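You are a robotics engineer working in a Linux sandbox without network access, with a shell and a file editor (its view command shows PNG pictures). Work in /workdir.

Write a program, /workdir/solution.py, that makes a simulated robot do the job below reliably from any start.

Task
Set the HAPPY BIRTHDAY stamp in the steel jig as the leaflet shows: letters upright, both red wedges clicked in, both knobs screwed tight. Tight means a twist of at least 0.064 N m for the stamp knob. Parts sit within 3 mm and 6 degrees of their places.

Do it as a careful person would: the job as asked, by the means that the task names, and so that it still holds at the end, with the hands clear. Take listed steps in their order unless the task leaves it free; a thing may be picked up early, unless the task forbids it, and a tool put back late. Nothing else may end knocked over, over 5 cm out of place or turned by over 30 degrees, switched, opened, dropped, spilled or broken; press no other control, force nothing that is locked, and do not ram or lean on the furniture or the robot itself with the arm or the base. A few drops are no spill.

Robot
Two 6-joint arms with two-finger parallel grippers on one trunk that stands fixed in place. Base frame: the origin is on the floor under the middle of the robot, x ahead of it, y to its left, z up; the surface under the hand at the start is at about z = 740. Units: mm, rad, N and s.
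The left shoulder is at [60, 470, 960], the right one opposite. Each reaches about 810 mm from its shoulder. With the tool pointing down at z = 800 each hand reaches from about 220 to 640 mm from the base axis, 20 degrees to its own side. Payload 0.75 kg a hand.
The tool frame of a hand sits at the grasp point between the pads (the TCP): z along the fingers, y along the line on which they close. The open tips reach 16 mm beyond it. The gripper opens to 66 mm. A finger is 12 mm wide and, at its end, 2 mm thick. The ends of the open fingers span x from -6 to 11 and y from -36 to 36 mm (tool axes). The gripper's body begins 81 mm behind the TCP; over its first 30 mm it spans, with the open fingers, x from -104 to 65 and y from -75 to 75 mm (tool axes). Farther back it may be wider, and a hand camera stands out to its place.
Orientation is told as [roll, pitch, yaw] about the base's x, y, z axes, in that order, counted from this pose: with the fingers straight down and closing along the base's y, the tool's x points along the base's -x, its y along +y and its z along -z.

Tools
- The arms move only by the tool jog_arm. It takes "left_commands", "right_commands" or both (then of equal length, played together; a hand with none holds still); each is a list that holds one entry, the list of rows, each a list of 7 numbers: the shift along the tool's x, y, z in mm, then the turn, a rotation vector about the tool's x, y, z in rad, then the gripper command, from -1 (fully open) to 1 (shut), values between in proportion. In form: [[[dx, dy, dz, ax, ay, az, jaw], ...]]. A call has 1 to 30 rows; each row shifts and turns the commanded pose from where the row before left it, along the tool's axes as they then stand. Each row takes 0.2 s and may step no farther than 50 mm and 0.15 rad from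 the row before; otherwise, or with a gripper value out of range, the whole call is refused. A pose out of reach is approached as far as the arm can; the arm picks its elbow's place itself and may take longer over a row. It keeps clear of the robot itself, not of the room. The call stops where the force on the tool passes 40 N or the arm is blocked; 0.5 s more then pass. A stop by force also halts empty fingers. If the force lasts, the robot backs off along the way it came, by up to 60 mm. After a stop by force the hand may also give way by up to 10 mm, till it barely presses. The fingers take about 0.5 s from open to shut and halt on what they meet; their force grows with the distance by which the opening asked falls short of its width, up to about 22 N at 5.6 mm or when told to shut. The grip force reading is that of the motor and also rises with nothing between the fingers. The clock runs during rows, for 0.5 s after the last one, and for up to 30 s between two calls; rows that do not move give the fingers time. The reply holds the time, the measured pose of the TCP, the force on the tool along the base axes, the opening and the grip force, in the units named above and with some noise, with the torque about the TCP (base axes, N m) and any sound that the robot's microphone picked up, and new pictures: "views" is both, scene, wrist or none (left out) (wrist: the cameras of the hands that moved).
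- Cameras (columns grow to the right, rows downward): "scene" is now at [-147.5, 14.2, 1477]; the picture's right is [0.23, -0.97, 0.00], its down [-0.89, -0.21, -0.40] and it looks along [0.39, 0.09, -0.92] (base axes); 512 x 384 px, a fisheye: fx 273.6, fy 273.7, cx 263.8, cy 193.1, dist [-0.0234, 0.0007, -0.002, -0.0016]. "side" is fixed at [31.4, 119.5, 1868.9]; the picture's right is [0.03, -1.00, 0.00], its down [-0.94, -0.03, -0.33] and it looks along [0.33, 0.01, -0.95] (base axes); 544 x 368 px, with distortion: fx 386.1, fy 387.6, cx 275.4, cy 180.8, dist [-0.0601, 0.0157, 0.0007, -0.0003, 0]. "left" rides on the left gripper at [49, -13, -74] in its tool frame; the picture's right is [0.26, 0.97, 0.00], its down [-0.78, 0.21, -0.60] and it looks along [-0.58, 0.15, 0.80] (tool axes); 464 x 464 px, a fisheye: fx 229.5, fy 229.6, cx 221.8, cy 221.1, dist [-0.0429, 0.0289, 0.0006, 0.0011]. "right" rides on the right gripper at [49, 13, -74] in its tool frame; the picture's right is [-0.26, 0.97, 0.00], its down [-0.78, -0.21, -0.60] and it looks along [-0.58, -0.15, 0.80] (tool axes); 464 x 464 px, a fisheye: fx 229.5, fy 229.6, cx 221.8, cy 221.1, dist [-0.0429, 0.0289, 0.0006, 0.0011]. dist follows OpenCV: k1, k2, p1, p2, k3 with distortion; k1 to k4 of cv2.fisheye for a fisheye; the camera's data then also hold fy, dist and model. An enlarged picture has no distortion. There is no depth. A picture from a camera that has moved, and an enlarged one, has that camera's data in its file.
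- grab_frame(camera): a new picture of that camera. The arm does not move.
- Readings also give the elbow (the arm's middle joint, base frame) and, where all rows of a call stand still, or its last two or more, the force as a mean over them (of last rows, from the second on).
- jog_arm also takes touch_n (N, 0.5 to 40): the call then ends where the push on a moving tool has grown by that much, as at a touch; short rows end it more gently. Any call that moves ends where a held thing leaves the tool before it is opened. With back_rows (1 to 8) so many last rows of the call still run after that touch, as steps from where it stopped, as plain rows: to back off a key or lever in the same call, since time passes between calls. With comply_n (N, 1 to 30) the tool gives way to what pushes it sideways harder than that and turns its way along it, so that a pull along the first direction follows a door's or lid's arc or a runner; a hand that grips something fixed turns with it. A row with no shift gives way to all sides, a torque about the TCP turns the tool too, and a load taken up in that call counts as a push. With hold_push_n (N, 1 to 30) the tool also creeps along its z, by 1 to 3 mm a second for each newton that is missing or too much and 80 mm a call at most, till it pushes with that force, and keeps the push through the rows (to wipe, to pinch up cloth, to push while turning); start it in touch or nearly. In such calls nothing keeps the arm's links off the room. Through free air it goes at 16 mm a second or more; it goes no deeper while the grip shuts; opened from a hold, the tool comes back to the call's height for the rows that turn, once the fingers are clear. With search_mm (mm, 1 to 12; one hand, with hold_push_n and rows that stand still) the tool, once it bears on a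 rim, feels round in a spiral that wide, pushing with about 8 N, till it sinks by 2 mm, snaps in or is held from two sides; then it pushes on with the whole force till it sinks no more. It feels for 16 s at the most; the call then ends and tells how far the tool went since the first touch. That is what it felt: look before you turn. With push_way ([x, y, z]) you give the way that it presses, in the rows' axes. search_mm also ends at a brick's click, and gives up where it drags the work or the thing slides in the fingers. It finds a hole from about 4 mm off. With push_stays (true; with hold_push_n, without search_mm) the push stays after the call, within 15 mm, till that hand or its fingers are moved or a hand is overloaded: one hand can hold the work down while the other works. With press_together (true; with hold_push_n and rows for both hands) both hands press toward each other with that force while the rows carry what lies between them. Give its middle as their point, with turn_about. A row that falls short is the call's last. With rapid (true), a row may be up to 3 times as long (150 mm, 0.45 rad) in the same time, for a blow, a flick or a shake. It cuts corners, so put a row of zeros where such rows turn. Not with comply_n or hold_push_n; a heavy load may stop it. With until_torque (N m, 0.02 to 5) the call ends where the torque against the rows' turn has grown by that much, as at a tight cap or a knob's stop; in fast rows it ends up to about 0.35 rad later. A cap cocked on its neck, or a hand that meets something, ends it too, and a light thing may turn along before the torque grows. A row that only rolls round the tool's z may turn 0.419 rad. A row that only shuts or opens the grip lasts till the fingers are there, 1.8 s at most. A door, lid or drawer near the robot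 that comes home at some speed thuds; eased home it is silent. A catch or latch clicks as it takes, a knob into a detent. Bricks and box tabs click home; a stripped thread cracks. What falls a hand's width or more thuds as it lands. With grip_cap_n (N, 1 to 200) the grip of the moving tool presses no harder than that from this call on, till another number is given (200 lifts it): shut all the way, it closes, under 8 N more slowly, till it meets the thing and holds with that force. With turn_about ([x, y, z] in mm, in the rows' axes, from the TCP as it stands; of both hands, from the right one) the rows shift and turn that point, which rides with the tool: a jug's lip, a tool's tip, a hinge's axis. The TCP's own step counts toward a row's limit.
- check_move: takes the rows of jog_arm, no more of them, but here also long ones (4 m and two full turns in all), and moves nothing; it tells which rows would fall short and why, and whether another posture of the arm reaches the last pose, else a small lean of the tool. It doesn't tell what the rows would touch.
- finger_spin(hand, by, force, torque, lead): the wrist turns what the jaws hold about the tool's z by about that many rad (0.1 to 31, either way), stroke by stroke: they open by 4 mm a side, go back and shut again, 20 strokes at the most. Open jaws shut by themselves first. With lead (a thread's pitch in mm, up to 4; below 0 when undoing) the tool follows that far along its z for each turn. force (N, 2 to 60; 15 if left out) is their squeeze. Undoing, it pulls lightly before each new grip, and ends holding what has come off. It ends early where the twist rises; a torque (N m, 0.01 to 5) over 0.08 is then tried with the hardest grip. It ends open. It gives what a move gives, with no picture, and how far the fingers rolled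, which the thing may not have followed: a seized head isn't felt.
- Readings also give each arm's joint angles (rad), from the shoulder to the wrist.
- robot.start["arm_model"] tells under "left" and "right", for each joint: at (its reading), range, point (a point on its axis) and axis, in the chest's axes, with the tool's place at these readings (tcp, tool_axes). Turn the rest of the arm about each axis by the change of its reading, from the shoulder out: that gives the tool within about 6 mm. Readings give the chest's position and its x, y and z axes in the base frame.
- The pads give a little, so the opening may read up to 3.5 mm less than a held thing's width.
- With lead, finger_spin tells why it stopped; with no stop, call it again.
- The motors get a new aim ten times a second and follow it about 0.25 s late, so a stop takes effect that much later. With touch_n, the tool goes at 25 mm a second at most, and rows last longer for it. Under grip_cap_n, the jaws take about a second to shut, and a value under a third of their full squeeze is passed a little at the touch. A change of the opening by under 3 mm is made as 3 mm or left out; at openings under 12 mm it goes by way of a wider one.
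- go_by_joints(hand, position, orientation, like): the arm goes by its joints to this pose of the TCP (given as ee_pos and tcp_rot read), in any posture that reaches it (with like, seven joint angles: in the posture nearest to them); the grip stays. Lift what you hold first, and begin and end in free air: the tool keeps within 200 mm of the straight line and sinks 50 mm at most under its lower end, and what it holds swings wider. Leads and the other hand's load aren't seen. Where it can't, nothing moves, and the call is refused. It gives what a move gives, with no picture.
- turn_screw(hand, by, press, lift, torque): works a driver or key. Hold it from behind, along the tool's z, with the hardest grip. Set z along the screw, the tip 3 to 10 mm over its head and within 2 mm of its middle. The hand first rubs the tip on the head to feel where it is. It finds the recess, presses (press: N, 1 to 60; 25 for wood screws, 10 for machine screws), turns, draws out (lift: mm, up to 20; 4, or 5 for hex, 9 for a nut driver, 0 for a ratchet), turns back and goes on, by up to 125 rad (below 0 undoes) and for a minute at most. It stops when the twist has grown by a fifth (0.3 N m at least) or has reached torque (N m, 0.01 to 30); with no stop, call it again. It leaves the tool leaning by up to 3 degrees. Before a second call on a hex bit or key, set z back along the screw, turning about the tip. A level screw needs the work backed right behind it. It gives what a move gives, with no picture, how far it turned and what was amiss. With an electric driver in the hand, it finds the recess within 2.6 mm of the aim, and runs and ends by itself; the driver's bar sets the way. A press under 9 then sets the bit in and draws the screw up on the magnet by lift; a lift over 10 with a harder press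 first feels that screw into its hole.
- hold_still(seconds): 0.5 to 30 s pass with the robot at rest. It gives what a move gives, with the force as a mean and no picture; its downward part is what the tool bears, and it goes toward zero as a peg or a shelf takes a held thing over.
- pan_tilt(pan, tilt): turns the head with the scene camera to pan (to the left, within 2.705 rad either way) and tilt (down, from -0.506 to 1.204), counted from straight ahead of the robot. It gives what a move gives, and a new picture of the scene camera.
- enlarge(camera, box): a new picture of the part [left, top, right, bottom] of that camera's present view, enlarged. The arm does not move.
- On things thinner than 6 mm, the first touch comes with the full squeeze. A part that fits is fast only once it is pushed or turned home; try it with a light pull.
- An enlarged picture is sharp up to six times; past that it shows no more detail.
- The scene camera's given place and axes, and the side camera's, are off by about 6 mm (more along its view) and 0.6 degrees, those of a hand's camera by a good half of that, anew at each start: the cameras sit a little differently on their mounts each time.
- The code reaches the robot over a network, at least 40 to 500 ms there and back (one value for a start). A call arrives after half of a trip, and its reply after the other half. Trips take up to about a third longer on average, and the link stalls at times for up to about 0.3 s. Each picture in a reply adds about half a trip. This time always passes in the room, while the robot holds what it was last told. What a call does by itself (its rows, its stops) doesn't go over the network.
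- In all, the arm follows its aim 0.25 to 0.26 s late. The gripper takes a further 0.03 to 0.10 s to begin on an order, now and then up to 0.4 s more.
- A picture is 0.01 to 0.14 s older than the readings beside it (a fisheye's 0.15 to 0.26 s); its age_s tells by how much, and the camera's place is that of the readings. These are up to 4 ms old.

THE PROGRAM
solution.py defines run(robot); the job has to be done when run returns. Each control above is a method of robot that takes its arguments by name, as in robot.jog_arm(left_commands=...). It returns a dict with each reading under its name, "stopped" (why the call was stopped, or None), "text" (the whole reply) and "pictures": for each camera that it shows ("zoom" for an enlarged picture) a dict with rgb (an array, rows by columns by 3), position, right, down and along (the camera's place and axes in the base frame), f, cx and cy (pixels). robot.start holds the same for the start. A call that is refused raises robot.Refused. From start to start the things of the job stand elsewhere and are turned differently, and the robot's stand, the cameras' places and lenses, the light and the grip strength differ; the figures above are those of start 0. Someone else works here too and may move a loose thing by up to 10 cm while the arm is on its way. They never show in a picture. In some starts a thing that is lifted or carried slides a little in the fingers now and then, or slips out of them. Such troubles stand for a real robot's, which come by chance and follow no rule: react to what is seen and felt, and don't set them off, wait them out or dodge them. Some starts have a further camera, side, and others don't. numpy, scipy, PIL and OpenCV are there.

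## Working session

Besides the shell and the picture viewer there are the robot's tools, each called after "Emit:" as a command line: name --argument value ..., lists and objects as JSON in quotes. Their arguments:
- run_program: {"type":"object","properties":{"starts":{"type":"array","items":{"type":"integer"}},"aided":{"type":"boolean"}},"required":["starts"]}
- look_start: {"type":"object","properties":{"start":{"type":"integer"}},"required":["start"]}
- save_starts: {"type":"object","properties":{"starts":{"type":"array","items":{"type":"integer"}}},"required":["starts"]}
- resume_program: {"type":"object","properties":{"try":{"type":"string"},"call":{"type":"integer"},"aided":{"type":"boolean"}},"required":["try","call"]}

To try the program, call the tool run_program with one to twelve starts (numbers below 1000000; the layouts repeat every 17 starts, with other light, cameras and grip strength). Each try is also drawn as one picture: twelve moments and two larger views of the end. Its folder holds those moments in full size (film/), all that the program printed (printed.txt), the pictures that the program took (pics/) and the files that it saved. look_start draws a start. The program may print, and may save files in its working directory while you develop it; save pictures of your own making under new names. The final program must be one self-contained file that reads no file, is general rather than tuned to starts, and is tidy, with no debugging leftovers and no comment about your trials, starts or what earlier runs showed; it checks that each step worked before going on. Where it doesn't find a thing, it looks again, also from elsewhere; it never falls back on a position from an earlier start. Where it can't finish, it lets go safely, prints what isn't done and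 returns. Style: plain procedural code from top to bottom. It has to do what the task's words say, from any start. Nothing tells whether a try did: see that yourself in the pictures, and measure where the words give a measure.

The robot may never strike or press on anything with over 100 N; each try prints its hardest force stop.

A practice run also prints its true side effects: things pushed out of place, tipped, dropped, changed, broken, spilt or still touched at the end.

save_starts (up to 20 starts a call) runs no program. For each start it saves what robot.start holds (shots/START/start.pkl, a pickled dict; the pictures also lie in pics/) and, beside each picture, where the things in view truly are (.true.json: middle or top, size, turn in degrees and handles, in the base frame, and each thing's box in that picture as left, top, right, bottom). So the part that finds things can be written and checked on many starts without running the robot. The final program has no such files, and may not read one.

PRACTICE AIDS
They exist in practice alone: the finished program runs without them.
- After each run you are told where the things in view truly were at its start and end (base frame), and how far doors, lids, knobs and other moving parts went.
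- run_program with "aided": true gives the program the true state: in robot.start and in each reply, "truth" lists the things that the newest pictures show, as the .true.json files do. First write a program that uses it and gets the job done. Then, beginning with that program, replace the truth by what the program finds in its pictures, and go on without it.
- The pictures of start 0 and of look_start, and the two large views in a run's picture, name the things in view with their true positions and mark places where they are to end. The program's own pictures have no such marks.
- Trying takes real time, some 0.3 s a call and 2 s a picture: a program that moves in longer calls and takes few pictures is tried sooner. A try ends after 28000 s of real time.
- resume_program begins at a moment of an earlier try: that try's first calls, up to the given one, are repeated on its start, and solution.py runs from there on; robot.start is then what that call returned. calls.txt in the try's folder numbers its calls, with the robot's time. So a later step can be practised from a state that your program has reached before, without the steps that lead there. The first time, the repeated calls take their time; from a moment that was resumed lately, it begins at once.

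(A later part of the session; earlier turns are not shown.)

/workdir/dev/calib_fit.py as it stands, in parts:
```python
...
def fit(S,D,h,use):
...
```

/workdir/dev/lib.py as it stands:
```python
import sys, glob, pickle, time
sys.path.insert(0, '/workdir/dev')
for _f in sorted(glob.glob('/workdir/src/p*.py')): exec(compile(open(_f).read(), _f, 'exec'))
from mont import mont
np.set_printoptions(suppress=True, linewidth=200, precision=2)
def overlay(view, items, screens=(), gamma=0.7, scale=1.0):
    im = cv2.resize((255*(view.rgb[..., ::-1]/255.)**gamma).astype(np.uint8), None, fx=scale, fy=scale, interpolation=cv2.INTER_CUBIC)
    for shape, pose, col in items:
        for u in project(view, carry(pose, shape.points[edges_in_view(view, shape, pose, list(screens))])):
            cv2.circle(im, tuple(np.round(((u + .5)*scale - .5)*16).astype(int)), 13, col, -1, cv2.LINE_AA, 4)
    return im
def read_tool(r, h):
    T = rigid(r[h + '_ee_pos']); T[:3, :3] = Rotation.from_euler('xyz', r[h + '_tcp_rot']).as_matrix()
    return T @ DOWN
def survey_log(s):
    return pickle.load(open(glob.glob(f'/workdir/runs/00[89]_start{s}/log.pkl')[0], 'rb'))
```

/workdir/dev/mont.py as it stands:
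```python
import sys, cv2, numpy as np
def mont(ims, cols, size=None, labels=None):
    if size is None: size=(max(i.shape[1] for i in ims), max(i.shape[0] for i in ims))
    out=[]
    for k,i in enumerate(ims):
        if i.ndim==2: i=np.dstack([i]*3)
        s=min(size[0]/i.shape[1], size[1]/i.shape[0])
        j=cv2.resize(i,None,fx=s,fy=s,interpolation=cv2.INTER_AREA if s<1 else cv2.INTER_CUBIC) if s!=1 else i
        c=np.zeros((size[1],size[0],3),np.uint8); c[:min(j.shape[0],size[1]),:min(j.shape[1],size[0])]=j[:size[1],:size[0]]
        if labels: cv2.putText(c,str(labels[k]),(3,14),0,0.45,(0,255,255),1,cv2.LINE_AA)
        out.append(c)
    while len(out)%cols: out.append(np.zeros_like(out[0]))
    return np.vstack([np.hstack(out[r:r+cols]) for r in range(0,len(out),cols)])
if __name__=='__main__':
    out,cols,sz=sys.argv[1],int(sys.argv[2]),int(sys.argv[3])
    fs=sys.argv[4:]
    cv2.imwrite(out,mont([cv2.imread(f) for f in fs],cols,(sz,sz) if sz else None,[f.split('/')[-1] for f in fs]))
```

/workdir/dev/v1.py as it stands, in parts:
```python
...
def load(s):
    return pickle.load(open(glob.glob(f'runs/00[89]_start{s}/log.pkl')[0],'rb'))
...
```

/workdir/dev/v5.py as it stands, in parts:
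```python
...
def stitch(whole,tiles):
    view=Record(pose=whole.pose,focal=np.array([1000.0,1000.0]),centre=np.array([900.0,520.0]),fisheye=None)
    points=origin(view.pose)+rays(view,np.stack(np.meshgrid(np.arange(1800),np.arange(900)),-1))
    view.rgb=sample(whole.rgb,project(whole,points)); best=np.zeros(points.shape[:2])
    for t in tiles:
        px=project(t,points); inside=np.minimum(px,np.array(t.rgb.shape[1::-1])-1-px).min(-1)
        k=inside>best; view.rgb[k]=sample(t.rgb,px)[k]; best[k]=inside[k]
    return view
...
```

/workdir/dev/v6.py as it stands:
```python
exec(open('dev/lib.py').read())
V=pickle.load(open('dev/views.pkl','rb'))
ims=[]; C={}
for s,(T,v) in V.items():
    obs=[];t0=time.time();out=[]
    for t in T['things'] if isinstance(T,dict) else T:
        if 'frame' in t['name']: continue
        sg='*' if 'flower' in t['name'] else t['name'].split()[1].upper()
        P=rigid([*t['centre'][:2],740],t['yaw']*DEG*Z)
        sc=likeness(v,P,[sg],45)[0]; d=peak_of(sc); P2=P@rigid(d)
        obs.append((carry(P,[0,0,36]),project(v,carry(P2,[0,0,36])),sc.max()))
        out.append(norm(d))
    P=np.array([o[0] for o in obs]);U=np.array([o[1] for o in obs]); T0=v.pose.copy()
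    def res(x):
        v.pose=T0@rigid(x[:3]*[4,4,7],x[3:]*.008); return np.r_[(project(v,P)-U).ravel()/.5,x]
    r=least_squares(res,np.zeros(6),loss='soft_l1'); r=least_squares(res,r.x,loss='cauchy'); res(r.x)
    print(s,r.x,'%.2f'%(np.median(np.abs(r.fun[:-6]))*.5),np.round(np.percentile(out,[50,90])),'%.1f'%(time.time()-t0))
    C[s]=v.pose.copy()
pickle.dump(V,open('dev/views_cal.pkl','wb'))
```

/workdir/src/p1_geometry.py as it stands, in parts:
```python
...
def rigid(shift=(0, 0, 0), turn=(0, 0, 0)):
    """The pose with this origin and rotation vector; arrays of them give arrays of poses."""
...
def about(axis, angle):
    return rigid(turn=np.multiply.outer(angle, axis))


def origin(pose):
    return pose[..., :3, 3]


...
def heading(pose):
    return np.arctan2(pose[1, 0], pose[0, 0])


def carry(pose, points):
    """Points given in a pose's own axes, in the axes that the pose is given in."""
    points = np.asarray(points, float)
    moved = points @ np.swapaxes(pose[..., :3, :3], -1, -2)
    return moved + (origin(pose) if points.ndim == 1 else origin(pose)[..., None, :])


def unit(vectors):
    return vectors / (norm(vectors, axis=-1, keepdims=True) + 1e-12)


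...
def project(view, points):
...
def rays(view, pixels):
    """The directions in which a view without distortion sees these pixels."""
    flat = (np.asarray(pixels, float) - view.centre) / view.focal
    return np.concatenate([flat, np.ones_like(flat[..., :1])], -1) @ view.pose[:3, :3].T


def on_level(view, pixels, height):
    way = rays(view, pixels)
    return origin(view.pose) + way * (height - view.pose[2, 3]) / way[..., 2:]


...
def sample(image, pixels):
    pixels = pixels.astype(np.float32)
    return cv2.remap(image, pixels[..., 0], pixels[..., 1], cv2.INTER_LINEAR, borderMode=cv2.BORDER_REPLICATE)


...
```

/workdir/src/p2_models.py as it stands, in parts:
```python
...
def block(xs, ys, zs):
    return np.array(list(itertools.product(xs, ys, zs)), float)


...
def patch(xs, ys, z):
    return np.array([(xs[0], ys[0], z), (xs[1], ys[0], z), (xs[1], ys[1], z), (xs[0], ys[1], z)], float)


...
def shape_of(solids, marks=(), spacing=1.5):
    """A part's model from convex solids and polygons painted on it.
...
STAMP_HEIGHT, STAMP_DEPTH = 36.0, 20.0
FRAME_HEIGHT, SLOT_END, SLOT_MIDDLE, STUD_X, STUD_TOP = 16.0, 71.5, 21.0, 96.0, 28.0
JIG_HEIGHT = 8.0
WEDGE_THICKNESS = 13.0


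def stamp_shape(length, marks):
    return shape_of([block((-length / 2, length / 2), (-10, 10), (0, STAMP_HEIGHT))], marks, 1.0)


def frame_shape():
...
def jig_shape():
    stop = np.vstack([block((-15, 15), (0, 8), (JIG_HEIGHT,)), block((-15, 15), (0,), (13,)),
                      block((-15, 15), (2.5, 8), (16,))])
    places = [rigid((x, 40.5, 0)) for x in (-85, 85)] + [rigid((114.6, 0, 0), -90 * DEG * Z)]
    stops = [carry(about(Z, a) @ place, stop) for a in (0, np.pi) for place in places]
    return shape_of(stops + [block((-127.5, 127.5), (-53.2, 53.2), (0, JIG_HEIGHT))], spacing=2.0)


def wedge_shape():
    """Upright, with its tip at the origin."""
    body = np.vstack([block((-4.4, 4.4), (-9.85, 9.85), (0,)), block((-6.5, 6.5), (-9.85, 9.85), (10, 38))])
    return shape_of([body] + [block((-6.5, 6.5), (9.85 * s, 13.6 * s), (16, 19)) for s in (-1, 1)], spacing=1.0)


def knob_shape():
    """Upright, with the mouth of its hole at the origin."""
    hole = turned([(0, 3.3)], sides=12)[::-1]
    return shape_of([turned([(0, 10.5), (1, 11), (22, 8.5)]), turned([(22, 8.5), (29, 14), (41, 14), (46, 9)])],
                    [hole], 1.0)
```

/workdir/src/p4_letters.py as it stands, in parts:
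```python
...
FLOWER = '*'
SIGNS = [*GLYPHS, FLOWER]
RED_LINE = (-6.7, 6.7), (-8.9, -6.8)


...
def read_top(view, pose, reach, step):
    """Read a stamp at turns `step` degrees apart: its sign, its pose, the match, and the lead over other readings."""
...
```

View /workdir/pics/a.png

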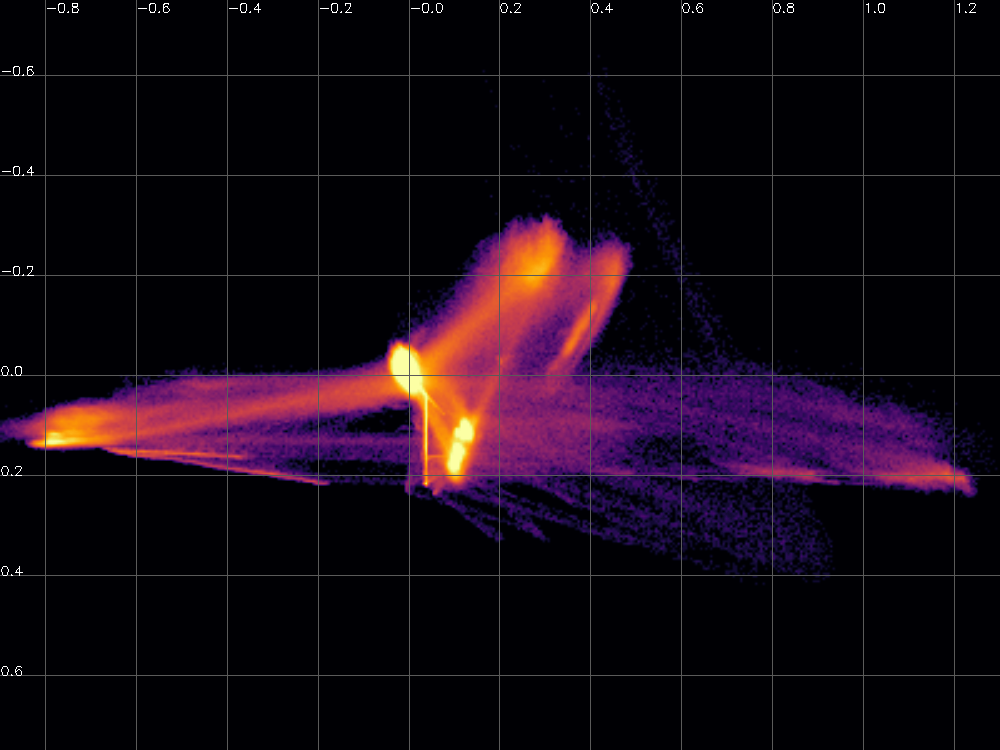

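```bash
cd /workdir && cat > dev/v8.py <<'E'
exec(open('dev/lib.py').read())
V=pickle.load(open('dev/views.pkl','rb')); ims=[]
for s in (17,21):
    T,v=V[s]; im=v.rgb[...,::-1].copy()
    for t in T['things'] if isinstance(T,dict) else T:
        cv2.circle(im,tuple(project(v,[*t['centre'][:2],776]).astype(int)),4,(0,255,255),-1)
    print(s,v.pose,T[:2] if not isinstance(T,dict) else T['things'][:2]); ims.append(im[250:850,300:1500])
cv2.imwrite('pics/a.png',mont(ims,1))
E
python3 dev/v8.py
```

```text
17 [[   0.     -0.76    0.65 -126.  ]
 [  -1.      0.      0.     -0.  ]
 [   0.     -0.65   -0.76 1498.  ]
 [   0.      0.      0.      1.  ]] [{'name': 'stamp frame', 'centre': [587.0, -183.0, 754.0], 'size': [228.0, 80.0, 28.0], 'yaw': -84.0, 'tilt': 0, 'foot_top_z': [740.0, 768.0]}, {'name': 'flower stamp', 'centre': [552.0, 87.0, 758.0], 'size': [24.0, 20.0, 36.0], 'yaw': 15.0, 'tilt': 0, 'foot_top_z': [740.0, 776.0]}]
21 [[  -0.     -0.76    0.64 -126.2 ]
 [  -1.      0.     -0.     -0.1 ]
 [   0.     -0.64   -0.76 1497.8 ]
 [   0.      0.      0.      1.  ]] [{'name': 'stamp frame', 'centre': [566.0, -490.0, 754.0], 'size': [228.0, 80.0, 28.0], 'yaw': 3.0, 'tilt': 0, 'foot_top_z': [740.0, 768.0]}, {'name': 'flower stamp', 'centre': [299.0, -3.0, 758.0], 'size': [24.0, 20.0, 36.0], 'yaw': -117.0, 'tilt': 0, 'foot_top_z': [740.0, 776.0]}]
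```

View /workdir/pics/a.png

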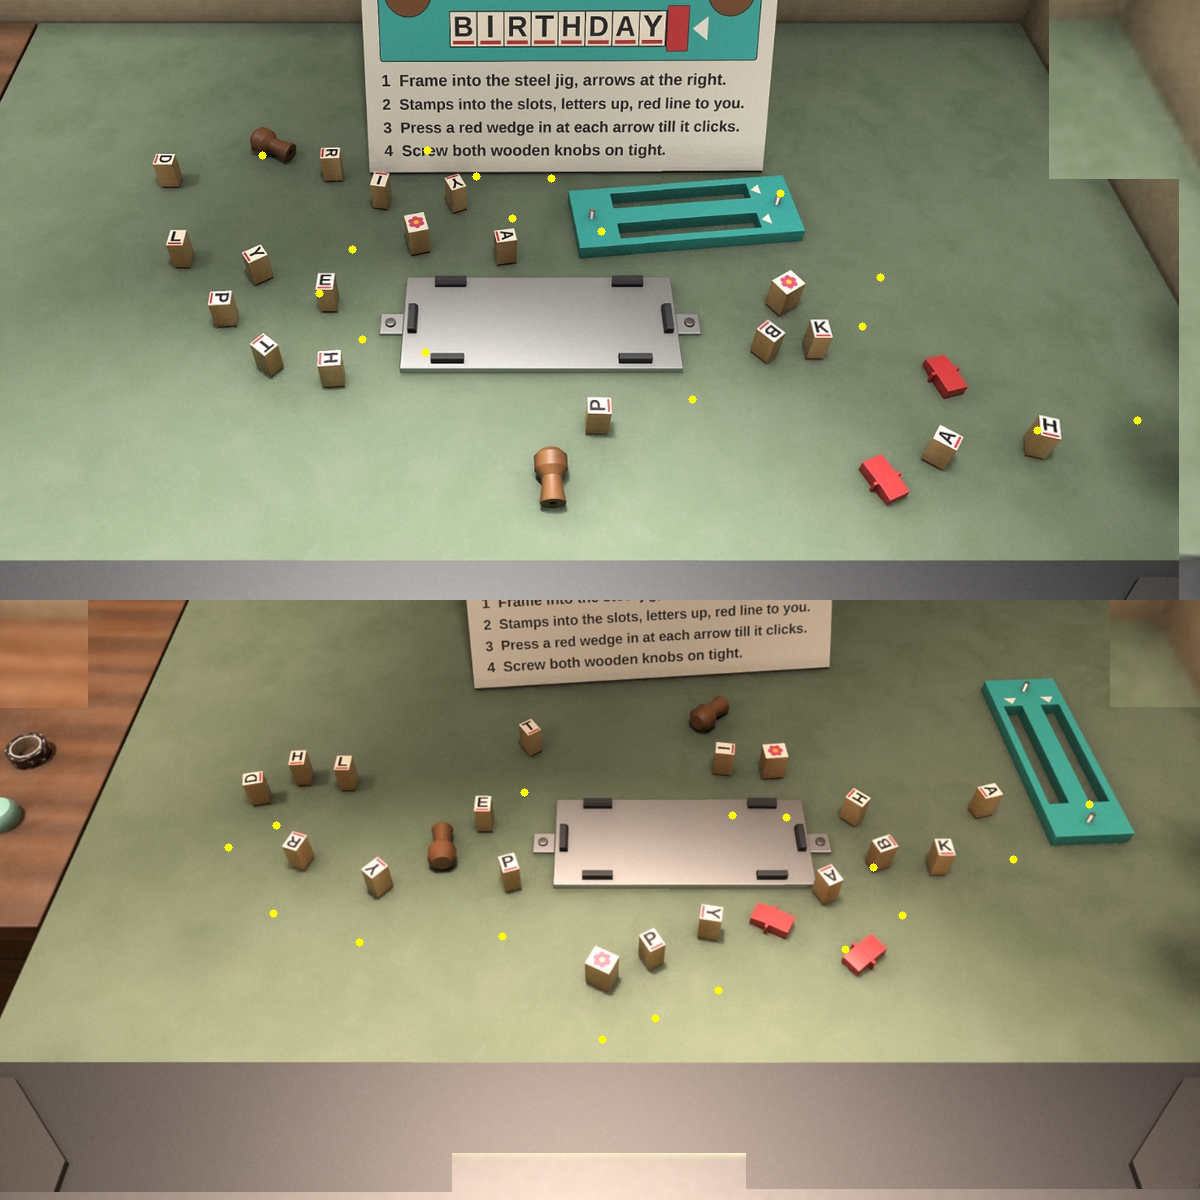

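```bash
cd /workdir && sed -i 's/points=origin(view.pose)+rays(/points=origin(view.pose)+1000*rays(/' dev/v5.py && python3 dev/v5.py >/dev/null && sed -i 's/\[sg\],45)/[sg],32)/' dev/v6.py && python3 dev/v6.py && python3 dev/v7.py | cut -c1-120
```

```text
17 [-1.08 -0.26  1.61  0.31  0.05 -0.06] 0.17 [5. 9.] 0.1
18 [ 0.87  0.94 -0.83  1.29 -0.1  -1.73] 0.26 [ 6. 13.] 0.1
19 [-0.14  1.09  0.79 -0.74  0.82 -0.63] 0.14 [15. 21.] 0.0
20 [ 0.59 -0.19  1.48 -0.25  0.52  0.51] 0.22 [ 8. 11.] 0.0
21 [ 0.72 -0.71  0.57  0.39 -0.43 -0.12] 0.25 [7. 8.] 0.0
22 [-1.17  1.06 -0.31 -1.92  0.39 -0.44] 0.27 [26. 30.] 0.0
23 [-0.5   1.12 -1.    2.38 -0.31  0.99] 0.20 [18. 26.] 0.1
24 [-1.13 -1.   -1.24  0.8  -1.55  1.24] 0.17 [22. 28.] 0.0
25 [ 0.58  1.35  0.76 -0.38  0.41 -0.41] 0.21 [13. 15.] 0.0
26 [-0.19 -0.11 -0.15 -1.17 -0.33  0.  ] 0.19 [11. 16.] 0.0
27 [-0.99  0.61 -0.08  0.73  0.95 -0.24] 0.22 [5. 6.] 0.0
28 [ 0.17  0.83 -1.33 -0.73  1.27 -0.39] 0.20 [16. 18.] 0.0
29 [ 0.62 -0.7  -1.77  1.49  0.13 -0.22] 0.21 [20. 23.] 0.1
30 [-1.97  0.61  0.39  0.82  0.72 -0.16] 0.26 [5. 6.] 0.1
31 [ 0.82  1.7  -0.81  0.46 -0.51 -1.02] 0.17 [6. 8.] 0.0
32 [-0.17  0.43 -1.93 -1.53  0.45  1.74] 0.16 [16. 21.] 0.0
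33 [ 0.04 -0.85  1.23  0.43 -0.97  1.55] 0.21 [12. 15.] 0.0
17 [-117.94    4.34 1490.06] [-646.  579. -645.  580. -646.  579.] [220. 927. 219. 926.]
18 [-132.51   -3.49 1500.08] [-644.  579. -646.  579. -647.  579.] [222. 929. 220. 927.]
19 [-125.87    0.55 1490.87] [-647.  579. -646.  580. -645.  579.] [221. 926. 221. 925.]
20 [-118.75   -2.25 1490.5 ] [-645.  579. -645.  580. -645.  579.] [219. 926. 220. 927.]
21 [-121.48   -3.01 1496.57] [-695.  529. -695.  529. -700.  529.] [220. 928. 220. 927.]
22 [-130.63    4.5  1497.02] [-648.  580. -646.  580. -648.  580.] [220. 771. 220. 928.]
23 [-134.04    2.07 1500.35] [-647.  579. -646.  579. -649.  579.] [221. 928. 221. 928.]
24 [-128.49    4.52 1507.23] [-648.  579. -646.  579. -647.  578.] [219. 977. 220. 976.]
25 [-126.7    -2.42 1490.36] [-747.  479. -747.  479. -748.  799.] [221. 927. 222. 927.]
26 [-126.24    0.84 1499.17] [-647.  579. -645.  580. -645.  580.] [220. 977. 220. 977.]
27 [-128.24    3.95 1496.85] [-649.  580. -645.  580. -644.  579.] [221. 925. 221. 925.]
28 [-134.57   -0.7  1502.98] [-697.  530. -696.  529. -696.  795.] [221. 976. 221. 976.]
29 [-131.88   -2.46 1509.28] [-649.  578. -646.  579. -646.  579.] [220. 928. 220. 927.]
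30 [-126.19    7.96 1494.12] [-646.  579. -644.  580. -645.  580.] [221. 926. 220. 926.]
31 [-134.86   -3.2  1497.88] [-645.  579. -646.  579. -646.  579.] [221. 927. 222. 925.]
32 [-136.13    0.68 1507.11] [-645.  580. -645.  580. -645.  580.] [221. 927. 221. 926.]
33 [-117.83   -0.06 1493.52] [-695.  530. -695.  530. -695.  530.] [219. 976. 219. 977.]
```

```bash
cd /workdir && cat > dev/v9.py <<'E'
exec(open('dev/lib.py').read())
V=pickle.load(open('dev/views_cal.pkl','rb'))
pts={23:[(336,275),(581,267),(319,85),(589,77),(340,207),(573,200),(333,117),(576,111)],
     25:[(372,257),(618,251),(358,62),(631,58),(378,186),(613,182),(370,95),(619,91)],
     30:[(296,252),(540,256),(282,59),(552,63),(302,181),(535,185),(294,92),(539,96)]}
for s,U in pts.items():
    v=V[s][1]; U=(np.array(U)+.5)*1400/900+(200,0)-.5
    def res(x):
        T=rigid([x[0],x[1],740],x[2]*Z)@about(X,x[3]); w,h,a,b,c=x[4:]
        P=[(-w,0,0),(w,0,0),(-w,h,0),(w,h,0),(-a,b,0),(a,b,0),(-a,c,0),(a,c,0)]
        return (project(v,carry(T,P))-U).ravel()
    r=least_squares(res,[650,-50,-np.pi/2,1.2,200,290,190,110,240]); print(s,r.x*[1,1,57.3,57.3,1,1,1,1,1],np.abs(r.fun).max())
E
python3 dev/v9.py
```

```text
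23 [676.77  -9.94 -87.83  60.58 211.19 304.55 193.5  114.99 255.7 ] 0.6582291321639104
25 [681.52 -82.79 -87.54  59.9  210.63 304.42 194.58 116.86 256.81] 2.345679191318368
30 [699.49  57.54 -91.17  61.51 210.3  306.72 193.61 120.35 258.69] 1.6046496930448484
```

```bash
cd /workdir && cat >> src/p2_models.py <<'E'


def kind_of(name, shape, colour, rests, twins=(0,), grips=(), rounding=0.0):
    """A kind of part.

    Rests are the turns in which it can lie on a level, the steadiest first. Twins are the turns about its own z
    that change nothing. Grips are the (axis, point) pairs at which the fingertips may close on it.
    """
    rests = [rigid(turn=turn) for turn in rests]
    rests = [rigid(-carry(rest, shape.middle) * (1, 1, 0) - carry(rest, shape.corners)[:, 2].min() * Z) @ rest
             for rest in rests]
    boxes = [(rigid((s.min(0) + s.max(0)) / 2), np.ptp(s, axis=0) / 2, rounding) for s in shape.solids]
    return Record(name=name, shape=shape, colour=colour, rests=rests, twins=about(Z, np.array(twins) * DEG),
                  grips=grips, boxes=boxes, radius=norm(shape.corners - shape.middle, axis=1).max())


QUARTER = np.pi / 2
STAMP_RESTS = [0 * X, QUARTER * Y, QUARTER * X, np.pi * X]
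STAMP_GRIPS = [(axis, (0, 0, z)) for axis in (Y, X) for z in (23, 13)]
LETTER_STAMP = kind_of('stamp', stamp_shape(16, [patch(*RED_LINE, STAMP_HEIGHT)]), 'tan', STAMP_RESTS, (0,), STAMP_GRIPS)
FLOWER_STAMP = kind_of('stamp', stamp_shape(24, []), 'tan', STAMP_RESTS, (0, 180), STAMP_GRIPS)
FRAME = kind_of('frame', frame_shape(), 'teal', [0 * X], (0,), [(Y, (x, 0, 6)) for x in (0, -20, 20)])
WEDGE = kind_of('wedge', wedge_shape(), 'red', [QUARTER * Y], (0, 180), [(Y, (0, 0, 27))])
KNOB = kind_of('knob', knob_shape(), 'brown', [86 * DEG * Y, 0 * X], range(0, 360, 15), [(Y, (0, 0, 32))], 8.0)
JIG = kind_of('jig', jig_shape(), 'grey', [0 * X], (0, 180))
DRAWING = kind_of('drawing', shape_of([block((-194, 194), (117, 257), (-0.1, 0))], spacing=8.0), 'teal', [0 * X])
DRAWING.rests = [rigid(-94 * Y, 60 * DEG * X)]
LEAFLET = kind_of('leaflet', shape_of([block((-211, 211), (0, 305), (-40, 0))], spacing=8.0), 'grey', [0 * X])
E
python3 - <<'E'
import re
p='/workdir/src/p2_models.py'; s=open(p).read()
s=s.replace("WEDGE_THICKNESS = 13.0\n","WEDGE_THICKNESS = 13.0\nRED_LINE = (-6.7, 6.7), (-8.9, -6.8)\n"); open(p,'w').write(s)
p='/workdir/src/p4_letters.py'; s=open(p).read()
s=s.replace("RED_LINE = (-6.7, 6.7), (-8.9, -6.8)\n",""); open(p,'w').write(s)
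E
cat > src/p5_survey.py <<'E'


# ---------------------------------------------------------------- the survey by the head camera

RESTING = (2, 2, 0.3, 0.1, 0.1, 5)


def thing_of(kind, pose):
    return Record(kind=kind, pose=pose, sign=None, lead=0.0, set=False, troubles=0)


def middle_of(thing):
    return carry(thing.pose, thing.kind.shape.middle)


def upright(thing):
    return thing.pose[2, 2] > 0.95


def stitch(whole, tiles):
    """One view without distortion from pictures that one camera took from one place."""
    view = Record(pose=whole.pose, focal=np.array([1000.0, 1000.0]), centre=np.array([900.0, 520.0]), fisheye=None)
    points = origin(view.pose) + 1000 * rays(view, np.stack(np.meshgrid(np.arange(1800), np.arange(900)), -1))
    view.rgb = sample(whole.rgb, project(whole, points))
    depth = np.zeros(points.shape[:2])
    for tile in tiles:
        pixels = project(tile, points)
        inside = np.minimum(pixels, np.array(tile.rgb.shape[1::-1]) - 1 - pixels).min(-1)
        view.rgb[inside > depth] = sample(tile.rgb, pixels)[inside > depth]
        depth = np.maximum(depth, inside)
    return view


def level_grid(xs, ys, height):
    x, y = np.meshgrid(xs, ys, indexing='ij')
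    return np.stack([x, y, np.full(x.shape, height)], -1)


def colours_in(view):
    """Masks of the parts' colours, judged against the table's so that the light's cast drops out."""
    level = np.log(cv2.GaussianBlur(view.rgb.astype(np.float32), (0, 0), 1) + 8)
    tint = level[..., ::2] - level[..., 1:2]
    table = sample(tint, project(view, level_grid(range(300, 640, 10), range(-400, 400, 10), TABLE)))
    red, blue = np.moveaxis(tint - np.median(table, (0, 1)), -1, 0)
    return {'table': np.hypot(red, blue) < 0.09, 'teal': red < -0.13, 'red': (red > 0.27) & (blue > 0.03),
            'brown': (red > 0.4) & (blue < 0), 'tan': (red > 0.13) & (red < 0.42) & (blue < -0.08),
            'grey': (red > 0.065) & (red < 0.25) & (blue > 0.06)}


def blobs_in(mask, least):
    """The boxes (left, top, width, height) round a mask's larger blobs, the largest first."""
    mask = cv2.morphologyEx(mask.astype(np.uint8), cv2.MORPH_OPEN, np.ones((3, 3), np.uint8))
    stats = cv2.connectedComponentsWithStats(mask)[2][1:]
    return [row[:4] for row in stats[np.argsort(-stats[:, 4])] if row[4] >= least]


def table_bounds(view, mask):
    """The near right and the far left corner of the table top that the view shows."""
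    grid = level_grid(np.arange(150, 1100, 4.0), np.arange(-850, 750, 4.0), TABLE)
    bare = sample(mask.astype(np.uint8), project(view, grid))
    rows, columns = (np.flatnonzero(bare.mean(axis) > 0.2) for axis in (1, 0))
    return grid[rows[0], columns[0], :2], grid[rows[-1], columns[-1], :2]


def silhouette(view, solids, pose, corner=(0, 0), size=None):
    mask = np.zeros(size or view.rgb.shape[:2], np.uint8)
    for solid in solids:
        pixels = np.rint(16 * (project(view, carry(pose, solid)) - corner)).astype(np.int32)
        cv2.fillConvexPoly(mask, cv2.convexHull(pixels), 1, shift=4)
    return mask


def best_match(view, evidence, blob, kinds, yaws, level=TABLE):
    """The score, kind and resting pose that best explain a blob.

    Evidence is 1 on the wanted colour, -1 on others, and 0 where the view is blocked.
    """
    centre = blob[:2] + blob[2:] / 2
    best = (-1.0, None, None)
    for kind in kinds:
        for rest in kind.rests:
            height = level + carry(rest, kind.shape.middle)[2]
            spot = on_level(view, centre, height)
            half = int(kind.radius * view.focal[0] / ((spot - origin(view.pose)) @ view.pose[:3, 2])) + 8
            span = blob[2:] // 2 - half // 4 + 6
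            area = cv2.getRectSubPix(evidence, tuple(2 * (np.maximum(span, 6) + half) + 1), tuple(centre))
            for pose in rigid(spot - (height - level) * Z, np.multiply.outer(yaws, Z)) @ rest:
                window = centre - half, (2 * half + 1, 2 * half + 1)
                body = silhouette(view, kind.shape.solids, pose, *window)
                around = cv2.dilate(body, np.ones((7, 7), np.uint8))
                if kind.name == 'stamp' and carry(inv(pose), origin(view.pose))[2] > STAMP_HEIGHT:
                    body &= 1 - silhouette(view, [kind.shape.corners[1::2]], pose, *window)
                pattern = (1.5 * body - 0.5 * around).astype(np.float32)
                scores = cv2.matchTemplate(area, pattern, cv2.TM_CCORR) / np.abs(pattern).sum()
                _, score, _, at = cv2.minMaxLoc(scores)
                if score > best[0]:
                    shifted = on_level(view, centre + at - np.array(scores.shape[::-1]) // 2, height)
                    best = (score, kind, rigid(shifted - spot) @ pose)
    return best


def find_all(view, mask, free, kinds, least, step, most=99):
    """The things of these kinds in the free part of a view, which is left smaller by them."""
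    found, tried = [], set()
    while len(found) < most:
        blobs = [blob for blob in blobs_in(mask & free, least) if tuple(blob) not in tried]
        if not blobs:
            break
        tried.add(tuple(blobs[0]))
        evidence = np.where(mask, 1, -1).astype(np.float32) * free
        score, kind, pose = best_match(view, evidence, blobs[0], kinds, np.arange(0, 360, step) * DEG)
        if score > 0.4:
            thing = thing_of(kind, pose)
            if kind.name == 'stamp':
                identify(view, thing, 5, 10)
            thing.pose = fit([view], thing.kind.shape, thing.pose, RESTING)[0]
            thing.score = score
            claim(view, free, thing)
            found.append(thing)
    return found


def claim(view, free, thing):
    free &= cv2.dilate(silhouette(view, thing.kind.shape.solids, thing.pose), np.ones((3, 3), np.uint8)) == 0


def identify(view, stamp, reach, step):
    """Read a stamp's top if the view shows it, and keep the reading if it is the clearest so far."""
    if unit(carry(inv(stamp.pose), origin(view.pose)) - STAMP_HEIGHT * Z)[2] < 0.25:
        return False
    sign, pose, match, lead = read_top(view, stamp.pose, reach, step)
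    if match > 0.72 and lead * match > stamp.lead:
        stamp.sign, stamp.lead, stamp.pose = sign, lead * match, pose
        stamp.kind = FLOWER_STAMP if sign == FLOWER else LETTER_STAMP
    return match > 0.72


def find_leaflet(view, colours):
    """The leaflet, by the teal drawing on it."""
    teal = ndimage.binary_fill_holes(colours['teal'])
    evidence = np.where(teal, 1, -1).astype(np.float32)
    for blob in blobs_in(teal, 20000):
        score, _, pose = best_match(view, evidence, blob, [DRAWING], np.arange(-120, -59, 3) * DEG)
        if score > 0.7:
            return thing_of(LEAFLET, fit([view], DRAWING.shape, pose, (6, 6, 1, 0.2, 0.2, 2))[0])
    return None


def survey(view, fixtures):
    """The table's bounds, and all things in the head camera's view apart from the fixtures that are known."""
    colours = colours_in(view)
    low, high = table_bounds(view, colours['table'])
    free = silhouette(view, [block(*zip(low + 3, high - 3), (TABLE,))], np.eye(4)) > 0
    known = {thing.kind.name for thing in fixtures}
    things = [] if 'leaflet' in known else list(filter(None, [find_leaflet(view, colours)]))
    for thing in fixtures + things:
        if thing.kind is not JIG:
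            claim(view, free, thing)
    if 'frame' not in known:
        for frame in find_all(view, colours['teal'], free, [FRAME], 2000, 6, 1):
            arrows = carry(frame.pose, level_grid((-81, -80, -79, 79, 80, 81), (-22, -20, 20, 22), FRAME_HEIGHT))
            shine = sample(view.rgb, project(view, arrows))[..., 0]
            if shine[:3].mean() > shine[3:].mean():
                frame.pose = frame.pose @ about(Z, np.pi)
            things.append(frame)
    things += find_all(view, colours['red'], free, [WEDGE], 150, 12)
    things += find_all(view, colours['brown'], free, [KNOB], 150, 12)
    things += find_all(view, colours['tan'], free, [LETTER_STAMP, FLOWER_STAMP], 80, 20)
    if 'jig' not in known:
        for jig in find_all(view, colours['grey'], free, [JIG], 8000, 6, 1):
            jig.pose = jig.pose @ JIG.twins[int(jig.pose[1, 0] > 0)]
            things.append(jig)
    return (low, high), things
E
cat > dev/t_survey.py <<'E'
exec(open('dev/lib.py').read())
V=pickle.load(open('dev/views_cal.pkl','rb')); ims=[]; OUT={}
for s,(T,v) in V.items():
    if len(sys.argv)>1 and str(s) not in sys.argv[1:]: continue
    t0=time.time(); b,things=survey(v,[]); dt=time.time()-t0
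    OUT[s]=(b,[(t.kind.name,t.sign,t.pose) for t in things])
    errs=[];bad=[]
    for t in T:
        if 'frame' in t['name']: c=[x for x in things if x.kind is FRAME]; sg=None
        else: c=[x for x in things if x.kind.name=='stamp']; sg='*' if 'flower' in t['name'] else t['name'].split()[1].upper()
        x=min(c,key=lambda x:norm(origin(x.pose)[:2]-t['centre'][:2])); e=norm(origin(x.pose)[:2]-t['centre'][:2])
        per=180 if sg=='*' else 360; a=(heading(x.pose)/DEG-t['yaw']+per/2)%per-per/2
        errs.append((e,abs(a)))
        if x.sign!=sg or e>2 or abs(a)>5 or not upright(x): bad.append(f"{sg}>{x.sign} {e:.1f} {a:.0f} {x.lead:.2f}")
    print(s,'%.1fs'%dt,{k:[round(getattr(t,'score',0),2) for t in things if t.kind.name==k][-2:] for k in('frame','jig','wedge','knob')},[t.kind.name for t in things].count('stamp'),min(t.score for t in things if t.kind.name=='stamp').__round__(2),np.median(errs,0),bad,[(origin(t.pose)[:2].round(),round(heading(t.pose)/DEG,1)) for t in things if t.kind is JIG])
    ims.append(overlay(v,[(t.kind.shape,t.pose,(0,255,255)) for t in things],gamma=.8)[250:820,380:1500])
if len(sys.argv)==1: pickle.dump(OUT,open('dev/layouts.pkl','wb'))
cv2.imwrite('pics/a.png',mont(ims[:4],2))
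E
python3 dev/t_survey.py 2>&1 | cut -c1-260
```

```text
17 7.1s {'frame': [0.92], 'jig': [0.87], 'wedge': [0.82, 0.76], 'knob': []} 19 0.42 [0.61 1.9 ] ['I>None 7.3 -162 0.00', 'R>None 8.2 98 0.00', 'Y>None 2.5 87 0.00'] [(array([452., -33.]), np.float64(-89.9))]
18 7.2s {'frame': [0.86], 'jig': [0.86], 'wedge': [0.82, 0.79], 'knob': []} 18 0.61 [0.48 2.19] ['None>None 2.2 0 0.00', '*>* 1.2 77 0.52', 'D>None 5.3 -177 0.00'] [(array([452., -33.]), np.float64(-90.0))]
19 7.7s {'frame': [0.89], 'jig': [0.86], 'wedge': [0.86, 0.8], 'knob': []} 19 0.44 [0.4  1.52] ['I>None 12.9 172 0.00'] [(array([452., -33.]), np.float64(-90.0))]
20 7.2s {'frame': [0.89], 'jig': [0.85], 'wedge': [0.74, 0.84], 'knob': []} 19 0.41 [0.6  2.26] ['P>None 9.2 92 0.00', 'P>None 11.7 111 0.00', '*>* 3.7 70 0.53'] [(array([452., -33.]), np.float64(-90.1))]
21 7.5s {'frame': [0.81], 'jig': [0.87], 'wedge': [0.8, 0.71], 'knob': [0.42]} 19 0.44 [0.41 1.72] [] [(array([452., -83.]), np.float64(-90.0))]
22 6.8s {'frame': [0.86], 'jig': [0.87], 'wedge': [0.83, 0.69], 'knob': []} 18 0.62 [0.28 1.66] ['Y>None 12.0 176 0.00', 'T>None 9.8 -9 0.00', 'H>I 10.5 -84 0.09', 'Y>None 12.7 -25 0.00'] [(array([451., -33.]), np.float64(-90.0))]
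23 6.7s {'frame': [0.92], 'jig': [0.86], 'wedge': [0.9, 0.63], 'knob': []} 19 0.43 [0.4  1.98] ['*>None 3.2 -88 0.00', 'P>None 2.9 -24 0.00'] [(array([451., -33.]), np.float64(-90.0))]
24 6.6s {'frame': [0.89], 'jig': [0.86], 'wedge': [0.67, 0.77], 'knob': []} 19 0.46 [0.51 1.26] ['A>None 12.5 -115 0.00'] [(array([501., -33.]), np.float64(-90.0))]
25 6.5s {'frame': [0.91], 'jig': [], 'wedge': [0.5, 0.72], 'knob': []} 20 0.47 [0.37 2.68] ['*>* 2.9 88 0.29', 'P>None 4.8 100 0.00', 'H>None 8.6 -90 0.00', 'Y>Y 2.3 6 0.20'] []
26 5.9s {'frame': [0.85], 'jig': [0.92], 'wedge': [0.82, 0.75], 'knob': []} 18 0.52 [0.57 2.24] ['A>None 16.7 16 0.00', 'P>None 8.6 -97 0.00', '*>* 0.7 77 0.49', 'T>None 10.0 86 0.00', 'D>None 6.2 -104 0.00'] [(array([784.,  88.]), np.float64(-84.9))]
27 6.1s {'frame': [0.93], 'jig': [0.93], 'wedge': [0.86, 0.73], 'knob': []} 19 0.41 [0.56 1.52] ['A>None 9.8 106 0.00', 'P>None 4.7 -66 0.00'] [(array([ 718., -120.]), np.float64(-89.8))]
28 6.2s {'frame': [0.87], 'jig': [0.85], 'wedge': [0.66, 0.75], 'knob': []} 19 0.46 [0.58 2.18] ['*>None 5.0 74 0.00', 'R>None 6.4 163 0.00', 'H>None 6.9 150 0.00', 'Y>None 4.0 -9 0.00'] [(array([507., -83.]), np.float64(-90.0))]
29 6.2s {'frame': [0.79], 'jig': [0.86], 'wedge': [0.77, 0.86], 'knob': []} 18 0.65 [0.44 2.25] ['T>None 13.1 -17 0.00', 'H>None 16.8 125 0.00'] [(array([452., -33.]), np.float64(-89.9))]
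30 6.2s {'frame': [0.9], 'jig': [0.91], 'wedge': [0.83, 0.83], 'knob': []} 18 0.73 [0.38 1.79] ['T>None 2.3 50 0.00'] [(array([752., -35.]), np.float64(-91.7))]
31 6.2s {'frame': [0.9], 'jig': [0.86], 'wedge': [0.79, 0.63], 'knob': []} 18 0.73 [0.43 1.6 ] ['P>None 4.8 -179 0.00', 'T>None 13.1 -178 0.00'] [(array([451., -33.]), np.float64(-90.0))]
32 5.9s {'frame': [0.87], 'jig': [0.87], 'wedge': [0.88, 0.81], 'knob': [0.43]} 18 0.75 [0.33 1.62] [] [(array([452., -33.]), np.float64(-90.0))]
33 6.2s {'frame': [0.9], 'jig': [0.9], 'wedge': [0.84, 0.77], 'knob': []} 19 0.42 [0.36 2.1 ] ['*>* 0.2 -75 0.49', 'D>None 12.5 169 0.00'] [(array([791.,  64.]), np.float64(-86.3))]
```

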